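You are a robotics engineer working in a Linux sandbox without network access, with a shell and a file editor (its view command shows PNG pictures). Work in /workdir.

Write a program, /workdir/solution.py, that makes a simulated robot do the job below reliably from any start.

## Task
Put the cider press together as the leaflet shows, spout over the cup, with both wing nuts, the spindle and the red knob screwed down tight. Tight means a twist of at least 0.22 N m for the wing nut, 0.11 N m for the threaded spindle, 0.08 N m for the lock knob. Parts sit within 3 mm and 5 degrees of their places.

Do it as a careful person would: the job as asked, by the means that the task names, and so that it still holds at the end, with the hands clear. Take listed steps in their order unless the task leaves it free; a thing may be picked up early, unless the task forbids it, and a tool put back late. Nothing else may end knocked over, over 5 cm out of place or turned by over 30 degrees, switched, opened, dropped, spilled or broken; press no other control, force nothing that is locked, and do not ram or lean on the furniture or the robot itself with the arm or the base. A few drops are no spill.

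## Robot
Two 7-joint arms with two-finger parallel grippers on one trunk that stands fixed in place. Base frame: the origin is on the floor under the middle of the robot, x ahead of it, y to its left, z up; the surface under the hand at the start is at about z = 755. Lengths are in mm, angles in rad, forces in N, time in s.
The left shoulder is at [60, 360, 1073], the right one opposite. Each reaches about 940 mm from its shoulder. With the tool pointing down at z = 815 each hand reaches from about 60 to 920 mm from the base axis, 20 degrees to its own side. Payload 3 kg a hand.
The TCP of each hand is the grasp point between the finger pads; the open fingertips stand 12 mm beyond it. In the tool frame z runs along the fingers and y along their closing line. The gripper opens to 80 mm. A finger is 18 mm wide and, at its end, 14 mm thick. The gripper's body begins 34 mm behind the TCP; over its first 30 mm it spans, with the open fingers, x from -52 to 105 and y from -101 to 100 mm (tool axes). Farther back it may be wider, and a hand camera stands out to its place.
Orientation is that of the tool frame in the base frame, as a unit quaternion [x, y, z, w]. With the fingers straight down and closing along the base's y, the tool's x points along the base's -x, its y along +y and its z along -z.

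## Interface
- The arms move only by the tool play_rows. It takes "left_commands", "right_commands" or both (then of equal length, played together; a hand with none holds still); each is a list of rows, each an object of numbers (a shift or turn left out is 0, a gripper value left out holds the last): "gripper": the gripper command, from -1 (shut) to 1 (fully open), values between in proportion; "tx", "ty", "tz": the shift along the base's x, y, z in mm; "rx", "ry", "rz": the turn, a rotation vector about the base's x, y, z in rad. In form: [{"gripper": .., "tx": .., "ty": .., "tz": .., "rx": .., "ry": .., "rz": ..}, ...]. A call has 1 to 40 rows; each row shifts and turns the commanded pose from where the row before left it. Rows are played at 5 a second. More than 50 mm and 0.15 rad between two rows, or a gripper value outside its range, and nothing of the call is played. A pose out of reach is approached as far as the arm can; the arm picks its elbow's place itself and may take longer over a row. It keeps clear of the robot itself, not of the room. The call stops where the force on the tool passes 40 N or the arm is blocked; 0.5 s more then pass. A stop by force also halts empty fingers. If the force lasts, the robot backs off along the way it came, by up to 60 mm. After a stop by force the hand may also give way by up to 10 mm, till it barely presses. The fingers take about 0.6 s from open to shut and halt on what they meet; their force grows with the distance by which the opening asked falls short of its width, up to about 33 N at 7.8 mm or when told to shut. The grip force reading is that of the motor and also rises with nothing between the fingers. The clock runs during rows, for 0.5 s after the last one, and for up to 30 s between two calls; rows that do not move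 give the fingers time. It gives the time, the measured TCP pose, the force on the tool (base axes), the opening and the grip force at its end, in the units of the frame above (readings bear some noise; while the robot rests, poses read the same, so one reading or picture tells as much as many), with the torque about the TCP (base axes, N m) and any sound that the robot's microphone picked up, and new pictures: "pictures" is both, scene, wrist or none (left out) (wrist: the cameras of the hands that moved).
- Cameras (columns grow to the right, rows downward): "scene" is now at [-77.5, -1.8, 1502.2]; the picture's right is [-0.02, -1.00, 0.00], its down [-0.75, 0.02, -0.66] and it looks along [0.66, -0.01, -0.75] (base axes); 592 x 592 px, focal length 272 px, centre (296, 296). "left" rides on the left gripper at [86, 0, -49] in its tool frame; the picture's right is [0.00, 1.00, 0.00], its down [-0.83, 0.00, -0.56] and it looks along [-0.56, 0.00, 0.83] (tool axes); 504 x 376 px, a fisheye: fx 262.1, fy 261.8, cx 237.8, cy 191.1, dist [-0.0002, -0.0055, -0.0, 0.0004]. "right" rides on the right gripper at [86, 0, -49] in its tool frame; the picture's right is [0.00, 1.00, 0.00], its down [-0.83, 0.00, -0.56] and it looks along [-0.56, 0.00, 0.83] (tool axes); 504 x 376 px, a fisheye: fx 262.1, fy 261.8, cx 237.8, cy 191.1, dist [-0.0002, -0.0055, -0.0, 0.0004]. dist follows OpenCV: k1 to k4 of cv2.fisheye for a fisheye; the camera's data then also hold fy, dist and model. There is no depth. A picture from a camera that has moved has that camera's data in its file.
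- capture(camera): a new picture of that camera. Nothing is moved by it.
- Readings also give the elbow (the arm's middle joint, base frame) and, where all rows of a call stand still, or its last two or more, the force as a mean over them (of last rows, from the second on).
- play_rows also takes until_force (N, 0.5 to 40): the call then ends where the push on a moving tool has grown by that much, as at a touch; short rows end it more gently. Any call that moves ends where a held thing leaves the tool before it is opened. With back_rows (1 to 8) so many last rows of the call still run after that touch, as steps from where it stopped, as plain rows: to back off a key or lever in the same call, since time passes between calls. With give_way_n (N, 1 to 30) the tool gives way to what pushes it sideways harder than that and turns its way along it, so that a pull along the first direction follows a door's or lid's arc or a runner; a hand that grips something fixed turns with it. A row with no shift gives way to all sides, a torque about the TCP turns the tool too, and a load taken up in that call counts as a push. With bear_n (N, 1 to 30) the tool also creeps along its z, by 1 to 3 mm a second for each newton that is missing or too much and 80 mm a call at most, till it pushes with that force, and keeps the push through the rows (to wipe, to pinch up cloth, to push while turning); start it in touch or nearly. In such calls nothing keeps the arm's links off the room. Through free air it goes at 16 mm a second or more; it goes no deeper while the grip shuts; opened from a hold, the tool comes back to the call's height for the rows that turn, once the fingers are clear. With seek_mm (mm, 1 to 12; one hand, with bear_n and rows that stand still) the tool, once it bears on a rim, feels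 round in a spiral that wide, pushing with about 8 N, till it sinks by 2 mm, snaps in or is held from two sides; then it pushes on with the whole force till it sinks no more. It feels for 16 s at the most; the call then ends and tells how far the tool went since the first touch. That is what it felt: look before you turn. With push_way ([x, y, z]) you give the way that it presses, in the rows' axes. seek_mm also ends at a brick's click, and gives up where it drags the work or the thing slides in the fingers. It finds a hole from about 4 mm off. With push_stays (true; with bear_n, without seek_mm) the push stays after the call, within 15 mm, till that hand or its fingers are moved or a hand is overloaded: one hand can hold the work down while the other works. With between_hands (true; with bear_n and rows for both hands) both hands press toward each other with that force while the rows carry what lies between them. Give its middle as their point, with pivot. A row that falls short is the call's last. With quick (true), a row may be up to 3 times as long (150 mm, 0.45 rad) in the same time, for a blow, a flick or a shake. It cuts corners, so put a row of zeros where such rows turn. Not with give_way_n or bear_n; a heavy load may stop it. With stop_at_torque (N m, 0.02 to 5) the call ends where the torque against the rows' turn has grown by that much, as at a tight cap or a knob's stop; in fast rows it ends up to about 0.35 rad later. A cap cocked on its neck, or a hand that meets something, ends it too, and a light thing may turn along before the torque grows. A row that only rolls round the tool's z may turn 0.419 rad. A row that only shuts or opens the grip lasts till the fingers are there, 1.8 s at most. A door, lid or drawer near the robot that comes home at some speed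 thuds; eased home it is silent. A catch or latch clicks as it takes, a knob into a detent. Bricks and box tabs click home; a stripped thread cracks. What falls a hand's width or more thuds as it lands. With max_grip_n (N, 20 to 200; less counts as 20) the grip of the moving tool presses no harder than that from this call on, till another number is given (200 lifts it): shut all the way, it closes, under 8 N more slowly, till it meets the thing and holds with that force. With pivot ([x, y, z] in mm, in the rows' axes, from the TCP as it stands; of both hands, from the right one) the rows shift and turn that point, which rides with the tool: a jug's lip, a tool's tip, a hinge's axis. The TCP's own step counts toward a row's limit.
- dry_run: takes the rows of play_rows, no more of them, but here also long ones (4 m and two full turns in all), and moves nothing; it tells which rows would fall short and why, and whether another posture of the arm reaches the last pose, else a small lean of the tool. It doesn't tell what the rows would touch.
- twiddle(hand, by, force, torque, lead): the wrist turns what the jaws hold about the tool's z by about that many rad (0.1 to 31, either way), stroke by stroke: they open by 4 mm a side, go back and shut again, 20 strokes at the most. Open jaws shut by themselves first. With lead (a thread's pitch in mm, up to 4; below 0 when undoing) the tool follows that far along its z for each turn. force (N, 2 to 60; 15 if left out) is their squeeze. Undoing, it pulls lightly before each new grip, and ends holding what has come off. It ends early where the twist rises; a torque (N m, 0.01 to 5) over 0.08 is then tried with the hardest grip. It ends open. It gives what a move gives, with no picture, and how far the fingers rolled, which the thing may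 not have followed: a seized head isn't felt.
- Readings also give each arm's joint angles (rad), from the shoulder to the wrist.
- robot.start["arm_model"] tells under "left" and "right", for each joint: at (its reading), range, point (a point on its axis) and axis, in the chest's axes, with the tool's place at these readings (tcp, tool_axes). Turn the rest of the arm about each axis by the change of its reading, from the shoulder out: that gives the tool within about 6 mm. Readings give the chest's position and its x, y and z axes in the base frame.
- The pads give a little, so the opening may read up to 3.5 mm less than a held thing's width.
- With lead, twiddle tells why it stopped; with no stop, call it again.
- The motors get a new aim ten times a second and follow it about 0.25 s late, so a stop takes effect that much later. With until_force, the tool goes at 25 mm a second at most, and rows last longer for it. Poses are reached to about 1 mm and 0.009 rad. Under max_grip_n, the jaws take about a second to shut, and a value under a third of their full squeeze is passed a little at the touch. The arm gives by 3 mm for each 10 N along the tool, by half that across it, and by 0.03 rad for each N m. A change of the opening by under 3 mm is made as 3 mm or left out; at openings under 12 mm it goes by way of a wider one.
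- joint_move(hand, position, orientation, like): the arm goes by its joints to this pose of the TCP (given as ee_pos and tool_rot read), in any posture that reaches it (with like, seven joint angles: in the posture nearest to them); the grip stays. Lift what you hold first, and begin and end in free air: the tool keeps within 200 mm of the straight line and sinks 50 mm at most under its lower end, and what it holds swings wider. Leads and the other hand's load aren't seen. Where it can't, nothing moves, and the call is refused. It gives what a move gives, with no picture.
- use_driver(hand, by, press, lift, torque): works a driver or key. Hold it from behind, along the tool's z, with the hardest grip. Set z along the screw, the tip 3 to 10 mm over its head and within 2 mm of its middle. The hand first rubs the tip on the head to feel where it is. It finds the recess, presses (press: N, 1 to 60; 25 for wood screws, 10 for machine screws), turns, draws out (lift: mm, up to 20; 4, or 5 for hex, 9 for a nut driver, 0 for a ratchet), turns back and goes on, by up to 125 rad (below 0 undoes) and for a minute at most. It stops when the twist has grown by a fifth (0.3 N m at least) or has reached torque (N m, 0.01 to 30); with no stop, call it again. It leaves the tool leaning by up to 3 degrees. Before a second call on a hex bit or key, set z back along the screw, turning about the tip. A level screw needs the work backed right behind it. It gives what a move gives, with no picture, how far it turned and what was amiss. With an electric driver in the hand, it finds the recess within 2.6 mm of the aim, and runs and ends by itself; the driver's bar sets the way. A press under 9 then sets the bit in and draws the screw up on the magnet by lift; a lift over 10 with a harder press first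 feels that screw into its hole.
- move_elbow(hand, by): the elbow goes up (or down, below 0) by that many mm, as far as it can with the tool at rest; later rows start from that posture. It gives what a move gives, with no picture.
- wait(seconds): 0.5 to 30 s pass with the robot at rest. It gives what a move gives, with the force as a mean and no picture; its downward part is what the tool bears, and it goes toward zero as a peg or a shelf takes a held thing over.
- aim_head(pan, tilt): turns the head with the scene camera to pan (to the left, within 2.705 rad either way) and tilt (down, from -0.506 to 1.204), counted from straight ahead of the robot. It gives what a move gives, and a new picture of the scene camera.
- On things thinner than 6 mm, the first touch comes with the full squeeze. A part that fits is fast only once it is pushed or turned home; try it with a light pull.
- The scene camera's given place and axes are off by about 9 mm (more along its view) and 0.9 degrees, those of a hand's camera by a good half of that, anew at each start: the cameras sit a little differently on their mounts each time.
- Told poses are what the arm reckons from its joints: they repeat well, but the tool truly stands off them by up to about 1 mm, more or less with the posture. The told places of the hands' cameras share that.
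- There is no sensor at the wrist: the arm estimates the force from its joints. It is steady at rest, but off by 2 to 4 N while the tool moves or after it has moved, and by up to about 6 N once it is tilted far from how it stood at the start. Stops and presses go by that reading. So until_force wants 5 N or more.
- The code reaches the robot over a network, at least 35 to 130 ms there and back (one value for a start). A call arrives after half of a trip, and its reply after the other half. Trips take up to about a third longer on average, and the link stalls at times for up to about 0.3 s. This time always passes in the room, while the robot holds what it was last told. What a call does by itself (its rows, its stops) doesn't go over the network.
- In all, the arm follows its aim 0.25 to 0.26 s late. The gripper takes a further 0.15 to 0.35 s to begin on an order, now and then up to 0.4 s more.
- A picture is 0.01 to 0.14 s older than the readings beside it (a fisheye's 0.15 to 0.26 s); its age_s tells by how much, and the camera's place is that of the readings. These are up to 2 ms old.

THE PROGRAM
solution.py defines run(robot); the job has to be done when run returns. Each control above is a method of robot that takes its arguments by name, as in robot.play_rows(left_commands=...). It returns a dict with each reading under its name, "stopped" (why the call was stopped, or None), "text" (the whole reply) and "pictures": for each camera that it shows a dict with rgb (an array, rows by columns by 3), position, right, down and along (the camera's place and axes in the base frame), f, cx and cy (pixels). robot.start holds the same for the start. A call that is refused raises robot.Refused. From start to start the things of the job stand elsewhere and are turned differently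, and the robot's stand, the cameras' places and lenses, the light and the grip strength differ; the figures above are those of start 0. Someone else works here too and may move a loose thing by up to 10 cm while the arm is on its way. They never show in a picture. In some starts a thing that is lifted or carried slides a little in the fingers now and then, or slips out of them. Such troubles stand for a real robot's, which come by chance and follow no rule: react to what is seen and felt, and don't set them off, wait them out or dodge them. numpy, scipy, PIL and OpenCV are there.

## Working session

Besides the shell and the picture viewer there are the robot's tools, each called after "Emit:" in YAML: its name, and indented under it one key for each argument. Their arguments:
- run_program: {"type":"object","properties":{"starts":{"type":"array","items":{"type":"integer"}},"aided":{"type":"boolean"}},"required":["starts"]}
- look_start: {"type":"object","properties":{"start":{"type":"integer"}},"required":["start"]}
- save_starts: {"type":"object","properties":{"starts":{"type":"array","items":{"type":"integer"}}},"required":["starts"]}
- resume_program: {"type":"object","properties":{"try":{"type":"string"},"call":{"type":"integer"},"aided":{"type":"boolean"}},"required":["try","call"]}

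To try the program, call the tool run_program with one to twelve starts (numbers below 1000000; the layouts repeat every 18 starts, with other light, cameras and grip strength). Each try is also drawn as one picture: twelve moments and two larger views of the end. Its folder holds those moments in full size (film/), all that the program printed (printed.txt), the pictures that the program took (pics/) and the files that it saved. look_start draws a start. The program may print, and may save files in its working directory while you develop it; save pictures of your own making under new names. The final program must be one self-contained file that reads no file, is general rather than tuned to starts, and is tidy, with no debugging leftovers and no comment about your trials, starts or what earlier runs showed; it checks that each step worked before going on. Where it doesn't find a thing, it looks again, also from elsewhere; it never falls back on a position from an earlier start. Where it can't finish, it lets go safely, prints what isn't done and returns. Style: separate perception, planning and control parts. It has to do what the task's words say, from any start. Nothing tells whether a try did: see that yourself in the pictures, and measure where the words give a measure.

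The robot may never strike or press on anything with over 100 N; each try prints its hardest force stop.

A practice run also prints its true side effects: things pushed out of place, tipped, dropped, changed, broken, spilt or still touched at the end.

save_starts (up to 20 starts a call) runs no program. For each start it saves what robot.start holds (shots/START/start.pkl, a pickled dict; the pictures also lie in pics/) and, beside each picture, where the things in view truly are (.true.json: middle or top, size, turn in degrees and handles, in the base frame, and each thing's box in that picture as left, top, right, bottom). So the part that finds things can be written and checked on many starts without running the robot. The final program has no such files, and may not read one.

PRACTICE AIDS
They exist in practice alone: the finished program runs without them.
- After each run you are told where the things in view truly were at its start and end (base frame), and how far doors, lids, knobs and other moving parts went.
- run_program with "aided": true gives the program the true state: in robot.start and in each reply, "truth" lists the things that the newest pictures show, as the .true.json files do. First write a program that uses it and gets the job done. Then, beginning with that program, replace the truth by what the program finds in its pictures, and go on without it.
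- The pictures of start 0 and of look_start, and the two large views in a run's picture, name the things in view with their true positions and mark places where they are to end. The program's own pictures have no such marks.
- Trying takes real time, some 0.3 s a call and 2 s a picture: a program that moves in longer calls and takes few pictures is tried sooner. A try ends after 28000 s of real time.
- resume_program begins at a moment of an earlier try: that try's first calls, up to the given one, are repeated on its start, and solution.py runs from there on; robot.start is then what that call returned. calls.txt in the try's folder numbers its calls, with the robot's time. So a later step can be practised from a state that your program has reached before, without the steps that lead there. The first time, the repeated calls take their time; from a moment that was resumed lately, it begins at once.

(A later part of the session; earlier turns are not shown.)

```bash
cd /workdir; cat src/e3_fitter.py
```

```text
# ======================================================================================
# Control: taking, seating and screwing the parts
# ======================================================================================

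class Fitter:
    """The handwork. Each step checks its result and raises a Setback if that is not as it should be."""

    def __init__(self, bench, scout):
        self.bench, self.scout, self.things = bench, scout, bench.things
        self.failed = []  # tool poses at which the part in question could not be taken

    def approach(self, hand, name, plan):
        """Takes the fingers near a part for a grasp or a drag, following it by sight; gives the pose to go on to."""
        things = self.things
        aim = inverse(things[name]) @ plan.tool
        hand.grip(plan.opening)
        self.bench.go(hand, plan.posture)
        for back in (30, 0):
            match = track(name, [hand.look()], things, (3, 3, 0.5, 0.01, 0.01, 0.04))
            ensure(match.sound and norm(match.pose[:3, 3] - things[name][:3, 3]) < 8, f"the {name} has moved")
            things[name] = match.pose
            if back:
                unhindered(hand.line(things[name] @ aim @ shift(0, 0, -back), 120))
        self.failed.append(things[name] @ aim)
        return self.failed[-1]

    def close_on(self, hand, name, grasp):
        """Shuts the fingers on a part; gives its pose in the hand."""
        goal = self.approach(hand, name, grasp)
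        grazing = self.bench.room(hand).tip_gap(grasp.tool, grasp.opening) < 1.5
        touched = hand.line(moved(goal, -2.5 * grazing * Z), until_force=7)
        ensure(norm(hand.pose[:3, 3] - goal[:3, 3]) < 3.5, f"the fingers met something on the way to the {name}")
        if touched and grazing:
            hand.slide(0.7 * Z)
        unhindered(hand.grip(0))
        ensure(-4.5 < hand.opening - grasp.width < 4 and hand.opening > 1.5, f"the fingers missed the {name}")
        short = (inverse(hand.pose) @ goal)[:3, 3]
        return moved(grasp.held, short * (1, 0, 1))

    def fetch(self, name):
        bench = self.bench
        self.scout.locate(name)
        choice = choose_grasp(name, self.things, bench.stances(name), self.failed)
        if choice is None:
            return self.drag(name)
        stance, grasp, for_seat = choice
        hand = bench.hands[stance.side]
        held = self.close_on(hand, name, grasp)
        hand.load = Load(name, held, hand.opening, grasp.opening, for_seat, self.things.pop(name))
        for step in grasp.way_out:
            unhindered(hand.slide(step, 100))
        self.scout.measure_load(hand)
        self.failed.clear()

    def drag(self, name):
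        """Draws a part out of a corner in which it cannot be grasped."""
        self.failed.clear()
        drags = [(plan_drag(stance, name, self.things[name]), stance.side) for stance in self.bench.stances(name)]
        drag, side = min(drags, key=lambda option: option[0].cost if option[0] else np.inf)
        ensure(drag, f"the {name} cannot be grasped as it lies")
        hand = self.bench.hands[side]
        goal = self.approach(hand, name, drag)
        unhindered(hand.line(moved(goal, 3 * Z), until_force=7))
        ensure(hand.slide(-18 * Z, until_force=6), f"the finger missed the {name}")
        hand.slide(-2 * Z)
        stopped = hand.slide(drag.way, 25)
        self.things[name] = moved(self.things[name], (hand.pose - goal)[:3, 3] * (1, 1, 0))
        hand.slide(7 * Z)
        unhindered(hand.slide(-APPROACH * hand.pose[:3, 2], 120) or stopped)

    def let_go(self, hand):
        load, hand.load = hand.load, None
        self.things[load.name] = hand.pose @ load.held
        hand.grip(load.opening)
        unhindered(hand.slide(-RETREAT * hand.pose[:3, 2], 120))

    def lay_down(self, hand):
        """Puts the held part on a free spot of the board."""
        bench, load = self.bench, hand.load
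        room, shoulders = bench.room(hand), [each.arm.shoulder for each in bench.hands.values()]
        attitudes = load.lay, DOWN @ load.held, hand.pose @ load.held
        spots = (resting_poses(room, load.name, attitude, self.things["board"], shoulders, count)
                 for count in (6, 40) for attitude in attitudes)
        settings = (best_setting(room, poses, load.held, load.opening, HOVER, hand.posture) for poses in spots)
        setting = next(filter(None, settings), None)
        ensure(setting, f"there is nowhere to put the {load.name} down")
        bench.go(hand, setting.posture)
        ensure(still_held(hand), f"the {load.name} has slipped out")
        hand.line(moved(setting.part @ inverse(load.held), -10 * Z), until_force=6)
        self.let_go(hand)

    def aim(self, hand):
        """Measures the held part and its seat in one picture; gives the tool pose that brings them together."""
        name, things = hand.load.name, self.things
        seat, picture = SEATS[name], self.scout.measure_load(hand)
        self.scout.measure_press([picture], seat_of(name, things)[:3, 3])
        match = track(seat.host, [picture], things, (0.7, 0.7, 0.05, 0.001, 0.001, 0.004))
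        if match.edges > 0.3:
            things[seat.host] = match.pose
        return seating_tool(hand.pose, hand.load.held, seat_of(name, things), seat.period)

    def hover(self, hand):
        """Brings the held part right over its seat; gives the tool pose that seats it."""
        bench, load = self.bench, hand.load
        lead_in = SEATS[load.name].lead_in
        for _ in range(3):
            setting = best_setting(bench.room(hand), seat_poses(load.name, self.things), load.held, load.opening,
                                   lead_in + HOVER, hand.posture)
            load.for_seat = setting is not None
            ensure(setting, f"the {load.name} cannot be seated as it is held")
            bench.go(hand, setting.posture)
            goal = self.aim(hand)
            if norm((goal - hand.pose)[:2, 3]) < 10 and norm(rotation_between(hand.pose, goal)) < 10 * DEG:
                break
        else:
            raise Setback(f"the {load.name} does not lie still in the hand")
        for height in (10, 6, 4):
            unhindered(hand.line(moved(goal, (lead_in + height) * Z), 60))
            goal = self.aim(hand)
            if norm((goal - hand.pose)[:2, 3]) < 0.5 and norm(rotation_between(hand.pose, goal)) < 1 * DEG:
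                break
        else:
            unhindered(hand.line(moved(goal, (lead_in + 2.5) * Z), 60))
        return goal

    def insert(self, hand, goal):
        """Lowers the held part till it rests, feeling for the way in if it is held up."""
        name = hand.load.name

        def home():
            return hand.pose[2, 3] - goal[2, 3] < 2.5

        def lower():
            hand.slide((goal[2, 3] - 5 - hand.pose[2, 3]) * Z, until_force=6)

        lower()
        for _ in range(2):
            if not home() and still_held(hand):
                hand.rows([np.zeros(6)] * 2, bear_n=8, seek_mm=4, push_way=[0, 0, -1])
                if not home():
                    lower()
        ensure(still_held(hand), f"the {name} has slipped out")
        ensure(home(), f"the {name} does not go in")

    def seat(self, hand):
        name = hand.load.name
        hand.load.tries += 1
        self.insert(hand, self.hover(hand))
        self.let_go(hand)
        self.things[name] = on_seat(name, self.things)
        ensure(self.scout.is_seated(name, hand), f"the {name} is not in its place")
        self.things[name] = on_seat(name, self.things, SEATS[name].pitch == 0)
        self.bench.press.append(name)

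    def screw(self, name):
        bench, things, turning = self.bench, self.things, TURNINGS[kind_of(name)]
        plans = [(*turning_posture(hand.arm, name, things[name]), hand) for hand in bench.hands.values()]
        posture, cost, hand = min(plans, key=lambda plan: plan[1] + plan[2].parked)
        ensure(np.isfinite(cost), f"the {name} is out of reach for screwing")
        hand.grip(turning.opening)
        bench.go(hand, posture)
        for _ in range(2):
            self.scout.measure_press([hand.look()], things[name][:3, 3])
            over = carry(things[name], (0, 0, turning.height + HOVER))
            unhindered(hand.line(pose_of((aligning(hand.pose[:3, 2], -Z) @ hand.pose)[:3, :3], over), 60))
        unhindered(hand.roll(hand.stroke_left))
        idle = hand.twist
        across = (yaw_of(things[name]) - yaw_of(hand.pose)) % np.pi
        unhindered(hand.roll(-(across if kind_of(name) == "nut" else turning.stroke)))
        ensure(not hand.slide(-HOVER * Z, until_force=8), f"the fingers met something on the way to the {name}")
        self.wind(hand, name, idle)
        hand.grip(turning.opening)
        things[name] = on_seat(name, things) @ shift(0, 0, -SEATS[name].travel)
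        unhindered(hand.slide(45 * Z, 120))
        ensure(self.scout.is_seated(name, hand, SEATS[name].travel), f"the {name} is not all the way down")

    def wind(self, hand, name, idle):
        """Turns a part clockwise, stroke by stroke, till it is tight."""
        seat, turning, winged = SEATS[name], TURNINGS[kind_of(name)], kind_of(name) == "nut"
        twists, sunk, slips = [idle], 0.0, 0
        for _ in range(int(2 * np.pi * (seat.travel / seat.pitch + 3) / turning.stroke)):
            unhindered(hand.grip(0))
            ensure(hand.opening > turning.width - 5, f"the fingers missed the {name}")
            angle = hand.stroke_left
            sink = min(seat.pitch * angle / (2 * np.pi), seat.travel - sunk)
            stopped = hand.roll(angle, sink, stop_at_torque=0.6)
            sunk, free = sunk + sink, np.median(twists)
            if winged and (stopped or hand.twist - free > 0.2) and self.draw_tight(hand, free + turning.twist):
                self.things[name] = shift(*self.things[name][:3, 3]) @ turn(Z, yaw_of(hand.pose) + 0.8)
                return
            slips = slips + 1 if hand.twist - free > turning.twist else 0
            if slips == 2:
                return
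            twists += [] if slips else [hand.twist]
            hand.grip(turning.opening)
            unhindered(hand.roll(hand.stroke_left - turning.stroke))
        raise Setback(f"the {name} does not draw tight")

    @staticmethod
    def draw_tight(hand, twist):
        """Turns on in small steps till the torque reading reaches a value; False if the wrist's range ends first."""
        for _ in range(int((hand.stroke_left + 0.6) / (4 * DEG))):
            if hand.twist > twist:
                break
            unhindered(hand.roll(4 * DEG))
        return hand.twist > twist

    def draw_frame(self, place):
        """Draws the frame toward a place by its lip; gives whether it was there already."""
        bench, things = self.bench, self.things
        pull = (place - things["frame"][:3, 3]) * (1, 1, 0)
        if norm(pull) < 7:
            return True
        for stance in bench.stances("frame"):
            grasp = best_grasp(stance, proper_grasps(stance.room, "frame", things["frame"]), [[pull]], lambda _: 0)
            if grasp:
                hand = bench.hands[stance.side]
                held = self.close_on(hand, "frame", grasp)
                stopped = hand.slide(pull, 25)
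                things["frame"] = righted(hand.pose @ held, GRIPS["frame"].contact)
                hand.grip(grasp.opening)
                unhindered(hand.slide(-APPROACH * hand.pose[:3, 2], 120) or stopped)
                self.scout.measure_press([hand.look()], things["frame"][:3, 3])
                return False
        raise Setback("the frame cannot be grasped")

    def recover(self):
        """Brings the hands into free air after a setback, and notes a part that has slipped out."""
        for hand in self.bench.hands.values():
            if hand.load and not still_held(hand):
                load, hand.load = hand.load, None
                self.things[load.name] = hand.pose @ load.held
                self.things[load.name][2, 3] = self.things["board"][2, 3] + 10
            if hand.parked:
                continue
            if not hand.load:
                hand.grip(min(hand.opening + 14, WIDE_OPEN) if hand.reading("finger_force") > 8 else hand.opening)
            room = self.bench.room(hand)
            for _ in range(5):
                if room.gap(hand.posture, hand.opening, hand.load and hand.load.body) > 15:
                    break
                hand.slide(22 * (Z if hand.load else -hand.pose[:3, 2]), 100)
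```

```bash
cd /workdir; cat src/e1_hand.py src/e2_bench.py src/f_job.py
```

```text
# ======================================================================================
# Control: one hand's moves, grip and camera
# ======================================================================================

class Setback(Exception):
    """A step did not work out; it may be tried again."""


def ensure(condition, trouble):
    if not condition:
        raise Setback(trouble)


def unhindered(stopped):
    ensure(not stopped, f"a move was stopped: {stopped}")


class Link:
    """The robot and its newest readings."""

    def __init__(self, robot):
        self.robot, self.readings = robot, dict(robot.start)

    def call(self, control, **arguments):
        try:
            reply = getattr(self.robot, control)(**arguments)
        except self.robot.Refused as refusal:
            raise Setback(f"{control} was refused: {refusal}") from None
        self.readings.update(reply)
        return reply


@dataclass
class Load:
    """A part in a hand."""
    name: str
    held: np.ndarray
    width: float
    opening: float  # for letting it go
    for_seat: bool
    lay: np.ndarray  # its pose before it was taken
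    tries: int = 0

    @property
    def body(self):
        return shape_of(self.name), self.held


class Hand:
    """One arm with its gripper and camera. Its poses agree with the places that its camera is told to have."""

    def __init__(self, link, side):
        self.link, self.side = link, side
        self.arm = Arm(link.robot.start, side)
        self.mount = Mount()
        self.offset = np.zeros(3)
        self.pictured = self.load = None
        self.parking = self.arm.postures(shift(380, 520 * np.sign(self.arm.shoulder[1]), 1130) @ DOWN)[0][0]
        self.note_camera(Picture(link.robot.start["pictures"][side], self.mount), 1.0)

    def reading(self, what):
        return np.array(self.link.readings[f"{self.side}_{what}"], float)

    @property
    def pose(self):
        if self.pictured is not None:
            return self.pictured
        return pose_of(Rotation.from_quat(self.reading("tool_rot")).as_matrix(), self.reading("ee_pos") + self.offset)

    @property
    def posture(self):
        return self.reading("joint angles")

    @property
    def opening(self):
        return float(self.reading("opening"))

    @property
    def force(self):
        return self.reading("wrist_force")

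    @property
    def twist(self):
        """The torque about the upright that resists a clockwise turn."""
        return float(self.reading("wrist_torque")[2])

    @property
    def stroke_left(self):
        """How far the hand may still turn clockwise till a screwing stroke ends."""
        return self.arm.clockwise * (self.arm.stroke_end - self.posture[6])

    @property
    def parked(self):
        return norm(self.pose[:3, 3] - self.arm.tool(self.parking)[:3, 3]) < 20

    def balls(self, posture):
        """Balls (middle, radius) that cover the arm and the hand."""
        hand = carry(self.arm.tool(posture), [(0, -60, -70), (0, 60, -70), (50, 0, -50), (0, 0, -30)])
        return np.r_[np.c_[self.arm.balls(posture), self.arm.BALL_RADII], np.c_[hand, np.full(4, 75.0)]]

    def note_camera(self, picture, weight):
        self.pictured = picture.tool
        self.offset += weight * (self.pictured[:3, 3] - self.reading("ee_pos") - self.offset)

    def act(self, control, **arguments):
        self.pictured = None
        return self.link.call(control, **arguments)

    def rows(self, steps, opening=None, **options):
        """Plays rows of (shift, rotation vector); gives the reason if they were stopped."""
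        rows = [dict(zip(("tx", "ty", "tz", "rx", "ry", "rz"), map(float, step))) for step in steps]
        if opening is not None:
            rows[0]["gripper"] = float(np.clip(2 * opening / WIDE_OPEN - 1, -1, 1))
        for k in range(0, len(rows), 40):
            stopped = self.act("play_rows", **{f"{self.side}_commands": rows[k:k + 40]}, **options)["stopped"]
            if stopped:
                return stopped
        return None

    def line(self, goal, speed=200.0, **options):
        """Moves straight to a pose; gives the reason if it was stopped."""
        step = np.r_[goal[:3, 3] - self.pose[:3, 3], rotation_between(self.pose, goal)]
        count = int(max(norm(step[:3]) / (speed / 5), norm(step[3:]) / 0.13)) + 1
        return self.rows([step / count] * count, **options)

    def slide(self, by, speed=200.0, **options):
        return self.line(moved(self.pose, by), speed, **options)

    def roll(self, angle, sink=0.0, **options):
        """Turns the upright hand clockwise while it sinks a little."""
        count = int(abs(angle) / 0.4) + 1
        return self.rows([(0, 0, -sink / count, 0, 0, -angle / count)] * count, **options)

    def swing(self, posture, splits=2):
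        """Moves by the joints to a posture; gives the reason if it was stopped."""
        goal = self.arm.tool(posture)
        try:
            return self.act("joint_move", hand=self.side, position=(goal[:3, 3] - self.offset).tolist(),
                            orientation=Rotation.from_matrix(goal[:3, :3]).as_quat().tolist(),
                            like=posture.tolist())["stopped"]
        except Setback:
            if not splits:
                raise
        return self.swing((self.posture + posture) / 2, splits - 1) or self.swing(posture, splits - 1)

    def grip(self, opening, **options):
        return self.rows([np.zeros(6)], opening, **options)

    def rest(self, seconds=0.5):
        self.link.call("wait", seconds=seconds)

    def look(self):
        self.rest()
        picture = Picture(self.link.call("capture", camera=self.side)["pictures"][self.side], self.mount, self.opening)
        self.note_camera(picture, 0.3)
        return picture


# ======================================================================================
# Control: moving about the bench, and looking for things
# ======================================================================================

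class Bench:
    """Both hands, and what is known of the things before them."""

    def __init__(self, robot):
        self.link = Link(robot)
        self.hands = {side: Hand(self.link, side) for side in ("right", "left")}
        self.things = {}
        self.press = ["frame"]  # and the parts that sit on it
        self.press_lost = False
        self.unseen = PRESS_HEIGHT  # over the table; up to it there may be things that have not been found

    def other(self, hand):
        return next(other for other in self.hands.values() if other is not hand)

    @property
    def holder(self):
        """The hand that holds a part, if one does."""
        return next((hand for hand in self.hands.values() if hand.load), None)

    def nearest_hands(self, place):
        return sorted(self.hands.values(), key=lambda hand: norm(hand.arm.shoulder - place) + 40 * hand.parked)

    def room(self, hand, without=None, unseen=0.0):
        """The hand's room while the other arm is parked."""
        other = self.other(hand)
        things = {name: pose for name, pose in self.things.items() if name != without}
        return Room(hand.arm, things, other.balls(other.parking), max(unseen, self.unseen))

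    def stances(self, name):
        return [Stance(hand.side, hand.posture, self.room(hand), self.room(hand, name))
                for hand in self.nearest_hands(self.things[name][:3, 3])]

    def travel(self, hand, posture):
        other = self.other(hand)
        room = Room(hand.arm, self.things, other.balls(other.posture), self.unseen)
        path = plan_path(room, hand.posture, posture, hand.opening, hand.load and hand.load.body)
        if path is None:
            hand.arm.shunned.append(posture)
            raise Setback(f"the {hand.side} arm has no free path")
        for waypoint in path:
            unhindered(hand.swing(waypoint))

    def park(self, hand):
        if not hand.parked:
            self.travel(hand, hand.parking)

    def go(self, hand, posture):
        self.park(self.other(hand))
        self.travel(hand, posture)

    def move_press(self, frame):
        change = frame @ inverse(self.things["frame"])
        for name in self.press:
            self.things[name] = change @ self.things[name]

    def middle(self, name):
        return carry(self.things[name], shape_of(name).middle)


class Scout:
    """Takes the cameras to where they can see, and keeps the bench's knowledge up to date."""

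    SEARCH_ORDER = ("pan", "beam", "cage", "wheel", "cup", "disc", "strainer", "knob", "spindle", "nut 1", "nut 2")
    STATIONS = [(x, y, 0) for x in (-110, 110) for y in (-380, -190, 0, 190, 380)]

    def __init__(self, bench):
        self.bench, self.things = bench, bench.things

    def look_round(self, target, distance, count, hands=None, earlier=()):
        """Up to `count` pictures of the target points from different sides, by the nearest hand that can."""
        bench, pictures = self.bench, []
        for hand in hands or bench.nearest_hands(target.mean(0)):
            room = bench.room(hand, unseen=75)
            while len(pictures) < count:
                eyes = [picture.eye for picture in (*earlier, *pictures)]
                posture = plan_view(room, hand.posture, target, distance, hand.opening, eyes, bodies_of(self.things))
                if posture is None:
                    break
                bench.go(hand, posture)
                pictures.append(hand.look())
        return pictures

    def find_board(self):
        link = self.bench.link
        for aim in (None, (0, 0.7), (0.45, 0.8), (-0.45, 0.8), (0, 1.05)):
            reply = link.call("aim_head", pan=aim[0], tilt=aim[1]) if aim else link.robot.start
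            pictures = [Picture(reply["pictures"]["scene"], Mount())]
            board, contrast = board_contrast(pictures, (650, 0, TABLE_Z + BOARD_THICK), 450, 15,
                                             np.arange(-40, 41, 8) * DEG)
            if contrast > 0.2:
                return board_contrast(pictures, board[:3, 3], 20, 5, yaw_of(board) + np.arange(-5, 6) * DEG)[0]
        raise Setback("the board is not in sight")

    def survey(self):
        """Finds the board and the frame, sets the hands' cameras by them, and finds the loose parts."""
        bench, things, seen = self.bench, self.things, []
        things["board"] = self.find_board()
        for hand in bench.hands.values():
            half, middle = (carry(things["board"], [(-20, y * np.sign(hand.arm.shoulder[1]), 0)]) for y in (200, 0))
            pictures = self.look_round(half, 370, 3, [hand])
            pictures += self.look_round(middle, 370, 1, [hand], pictures[-1:])
            ensure(len(pictures) > 1, "the board is out of reach")
            hand.mount.error = np.eye(4)
            board, frame = calibrate(pictures, things["board"])
            ensure(frame.sound, "the frame is not in sight")
            things.update(board=board, stands=board, frame=frame.pose)
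            seen += pictures
        for name in self.SEARCH_ORDER:
            match = find_part(name, seen, things, things["board"][:3, 3], (240, 500))
            if match:
                things[name] = match.pose
        bench.unseen = 0.0

    def leads(self, name):
        """Places where a part may be: where it was last known, then what a search further afield turns up."""
        stations = carry(self.things["board"], self.STATIONS)
        if name in self.things:
            last = self.bench.middle(name)
            yield last
            stations = [last, *sorted(stations, key=lambda station: norm(station - last))]
        for station in stations:
            pictures = self.look_round(station[None], 320, 2)
            match = pictures and find_part(name, pictures, self.things, station, (170, 170))
            if match:
                self.things[name] = match.pose
                yield self.bench.middle(name)

    def locate(self, name):
        """Measures a loose part, and the things next to it, from close by."""
        shape = shape_of(name)
        for place in self.leads(name):
            for _ in range(2):
                target = place + 0.4 * shape.radius * np.array([X, -X, Y, -Y, Z / 4])
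                pictures = self.look_round(target, 150 + 1.1 * shape.radius, 2)
                match = pictures and self.sight(name, pictures, place)
                if not match:
                    break
                self.things[name] = match.pose
                if norm(self.bench.middle(name) - place) < 40:
                    self.renew_neighbours(name, pictures)
                    return
                place = self.bench.middle(name)
        raise Setback(f"the {name} is not to be found")

    def sight(self, name, pictures, place):
        """The match for a part near a place or, failing that, in the very pose in which it was last known."""
        match = find_part(name, pictures, self.things, place, (120, 120))
        if match is None and name in self.things:
            match = track(name, pictures, self.things, (4, 4, 4, 0.2, 0.2, 0.3))
        return match if match and match.sound else None

    def renew_neighbours(self, name, pictures):
        bench, things = self.bench, self.things
        for other in self.SEARCH_ORDER:
            if other == name or other in bench.press or other not in things:
                continue
            if norm(bench.middle(other) - bench.middle(name)) < shape_of(name).radius + shape_of(other).radius + 45:
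                match = track(other, pictures, things, (3, 3, 1, 0.05, 0.05, 0.1))
                if not match.sound and match.seen > 0.25:
                    match = find_part(other, pictures, things, bench.middle(other), (120, 120))
                if match and match.sound:
                    things[other] = match.pose

    def measure_press(self, pictures, at):
        match = track_press(pictures, self.things, self.bench.press, at)
        self.bench.press_lost = match.edges < 0.27
        ensure(not self.bench.press_lost, "the press is not where it was")
        self.bench.move_press(match.pose)

    def find_press(self):
        """Searches for the press from high above, with a hand that is free."""
        bench, things = self.bench, self.things
        place, bench.unseen = things["frame"][:3, 3], PRESS_HEIGHT
        hands = [hand for hand in bench.nearest_hands(place) if not hand.load]
        pictures = self.look_round(place[None] + 60 * Z, 380, 3, hands)
        bench.unseen = 0.0
        ensure(pictures, "the press cannot be looked at")
        views = [View(picture, SHAPES["frame"], things, bench.press) for picture in pictures]
        match = refine(views, [search_frame(views, things["board"], place)], (10, 10, 0.5, 0.001, 0.001, 0.1))
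        if match.edges > 0.2:
            bench.move_press(match.pose)
        self.measure_press(pictures, things["frame"][:3, 3])

    def measure_load(self, hand):
        """Looks at the part in a hand; gives the picture, in which that part hides what is behind it."""
        load, picture = hand.load, hand.look()
        ensure(still_held(hand), f"the {load.name} has slipped out")
        match = find_held(load.name, picture, self.things, load.held)
        if match.edges > 0.2:
            load.held = inverse(picture.tool) @ match.pose
        picture.blockers.append((shape_of(load.name), picture.tool @ load.held))
        return picture

    def misfit(self, name, pictures, depth):
        """Measures a part that has been put on the press; gives how far it is off its seat in mm and in rad."""
        bench, things, seat = self.bench, self.things, SEATS[name]
        self.measure_press(pictures, bench.middle(name))
        turns = np.arange(6) * 30 * DEG if kind_of(name) == "nut" else (0,)
        match = track(name, pictures, things, (2, 2, 1, 0.05, 0.05, 0.2), turns)
        if not match.sound:
            return np.inf, np.inf
        things[name] = match.pose
        off = inverse(seat_of(name, things) @ shift(0, 0, -depth)) @ match.pose
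        middle = shape_of(name).middle
        askew = abs(wrapped(yaw_of(off), seat.period)) if seat.period else 0
        aside = 0.5 if seat.pitch else 1.0  # a thread centres the part by itself
        return norm((carry(off, middle * Z) - middle * Z) * (aside, aside, 1)), max(tilt_of(off), askew)

    def is_seated(self, name, hand, depth=0.0):
        """Whether a part sits in its place, `depth` down its thread; in doubt it is also seen from elsewhere."""
        expected, pictures = inverse(self.things["frame"]) @ self.things[name], [hand.look()]
        for more in (0, 2):
            self.things[name] = self.things["frame"] @ expected
            pictures += self.look_round(self.bench.middle(name)[None], 190, more, [hand], pictures)
            distance, angle = self.misfit(name, pictures, depth)
            if distance < (2.8 if more else 2.0) and angle < (6 if more else 4.5) * DEG:
                return True
        return False


def still_held(hand):
    return hand.opening > max(hand.load.width - 12, 0.45 * hand.load.width)


# ======================================================================================
# The job
# ======================================================================================

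TIME_LIMIT = 3000.0


def persist(fitter, step, tries, until=TIME_LIMIT):
    """Calls a step till it returns True, recovering from setbacks; gives whether it did so in its tries and time."""
    bench = fitter.bench
    for hand in bench.hands.values():
        hand.arm.shunned.clear()
    for _ in range(tries):
        if bench.link.readings["time_s"] > until:
            break
        try:
            if step():
                return True
        except Setback as setback:
            print(f"Setback: {setback}.")
            with suppress(Setback):
                fitter.recover()
    return False


def clear_away(fitter, name, pull):
    """Does what comes next to get a part out of the frame's way; gives whether it is out of it."""
    if fitter.bench.holder:
        fitter.lay_down(fitter.bench.holder)
    elif name in fitter.things and in_the_way(name, fitter.things, pull):
        fitter.fetch(name)
    else:
        return True
    return False


def bring_within_reach(fitter):
    """Draws the frame nearer if no arm could screw over its middle."""
    pull = pull_needed([hand.arm for hand in fitter.bench.hands.values()], fitter.things)
    if pull.any():
        place = fitter.things["frame"][:3, 3] + pull
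        for name in ("nut 1", "nut 2", "knob", "cup", "strainer", "disc"):
            persist(fitter, partial(clear_away, fitter, name, pull), 8)
        persist(fitter, partial(fitter.draw_frame, place), 3)


def advance(fitter, name):
    """Does what comes next for a part; gives whether the part is done with."""
    bench, hand = fitter.bench, fitter.bench.holder
    if bench.press_lost:
        fitter.scout.find_press()
    if name in bench.press:
        if SEATS[name].pitch:
            fitter.screw(name)
        return True
    if hand is None:
        fitter.fetch(name)
    elif hand.load.name == name and hand.load.for_seat and hand.load.tries < 3:
        fitter.seat(hand)
    else:
        fitter.lay_down(hand)
    return False


def stand_back(fitter):
    """Puts down what is still held and takes the hands away from the work."""
    bench = fitter.bench
    if bench.holder:
        fitter.lay_down(bench.holder)
    for hand in bench.hands.values():
        bench.park(hand)
    return True


def run(robot):
    bench = Bench(robot)
    scout = Scout(bench)
    fitter = Fitter(bench, scout)
    undone = list(SEATS)
    if persist(fitter, lambda: scout.survey() or True, 3):
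        bring_within_reach(fitter)
        while undone and persist(fitter, partial(advance, fitter, undone[0]), 24):
            undone.pop(0)
        persist(fitter, partial(stand_back, fitter), 4, np.inf)
    print(f"Not done: {', '.join(undone)}." if undone else "The press is put together.")
```

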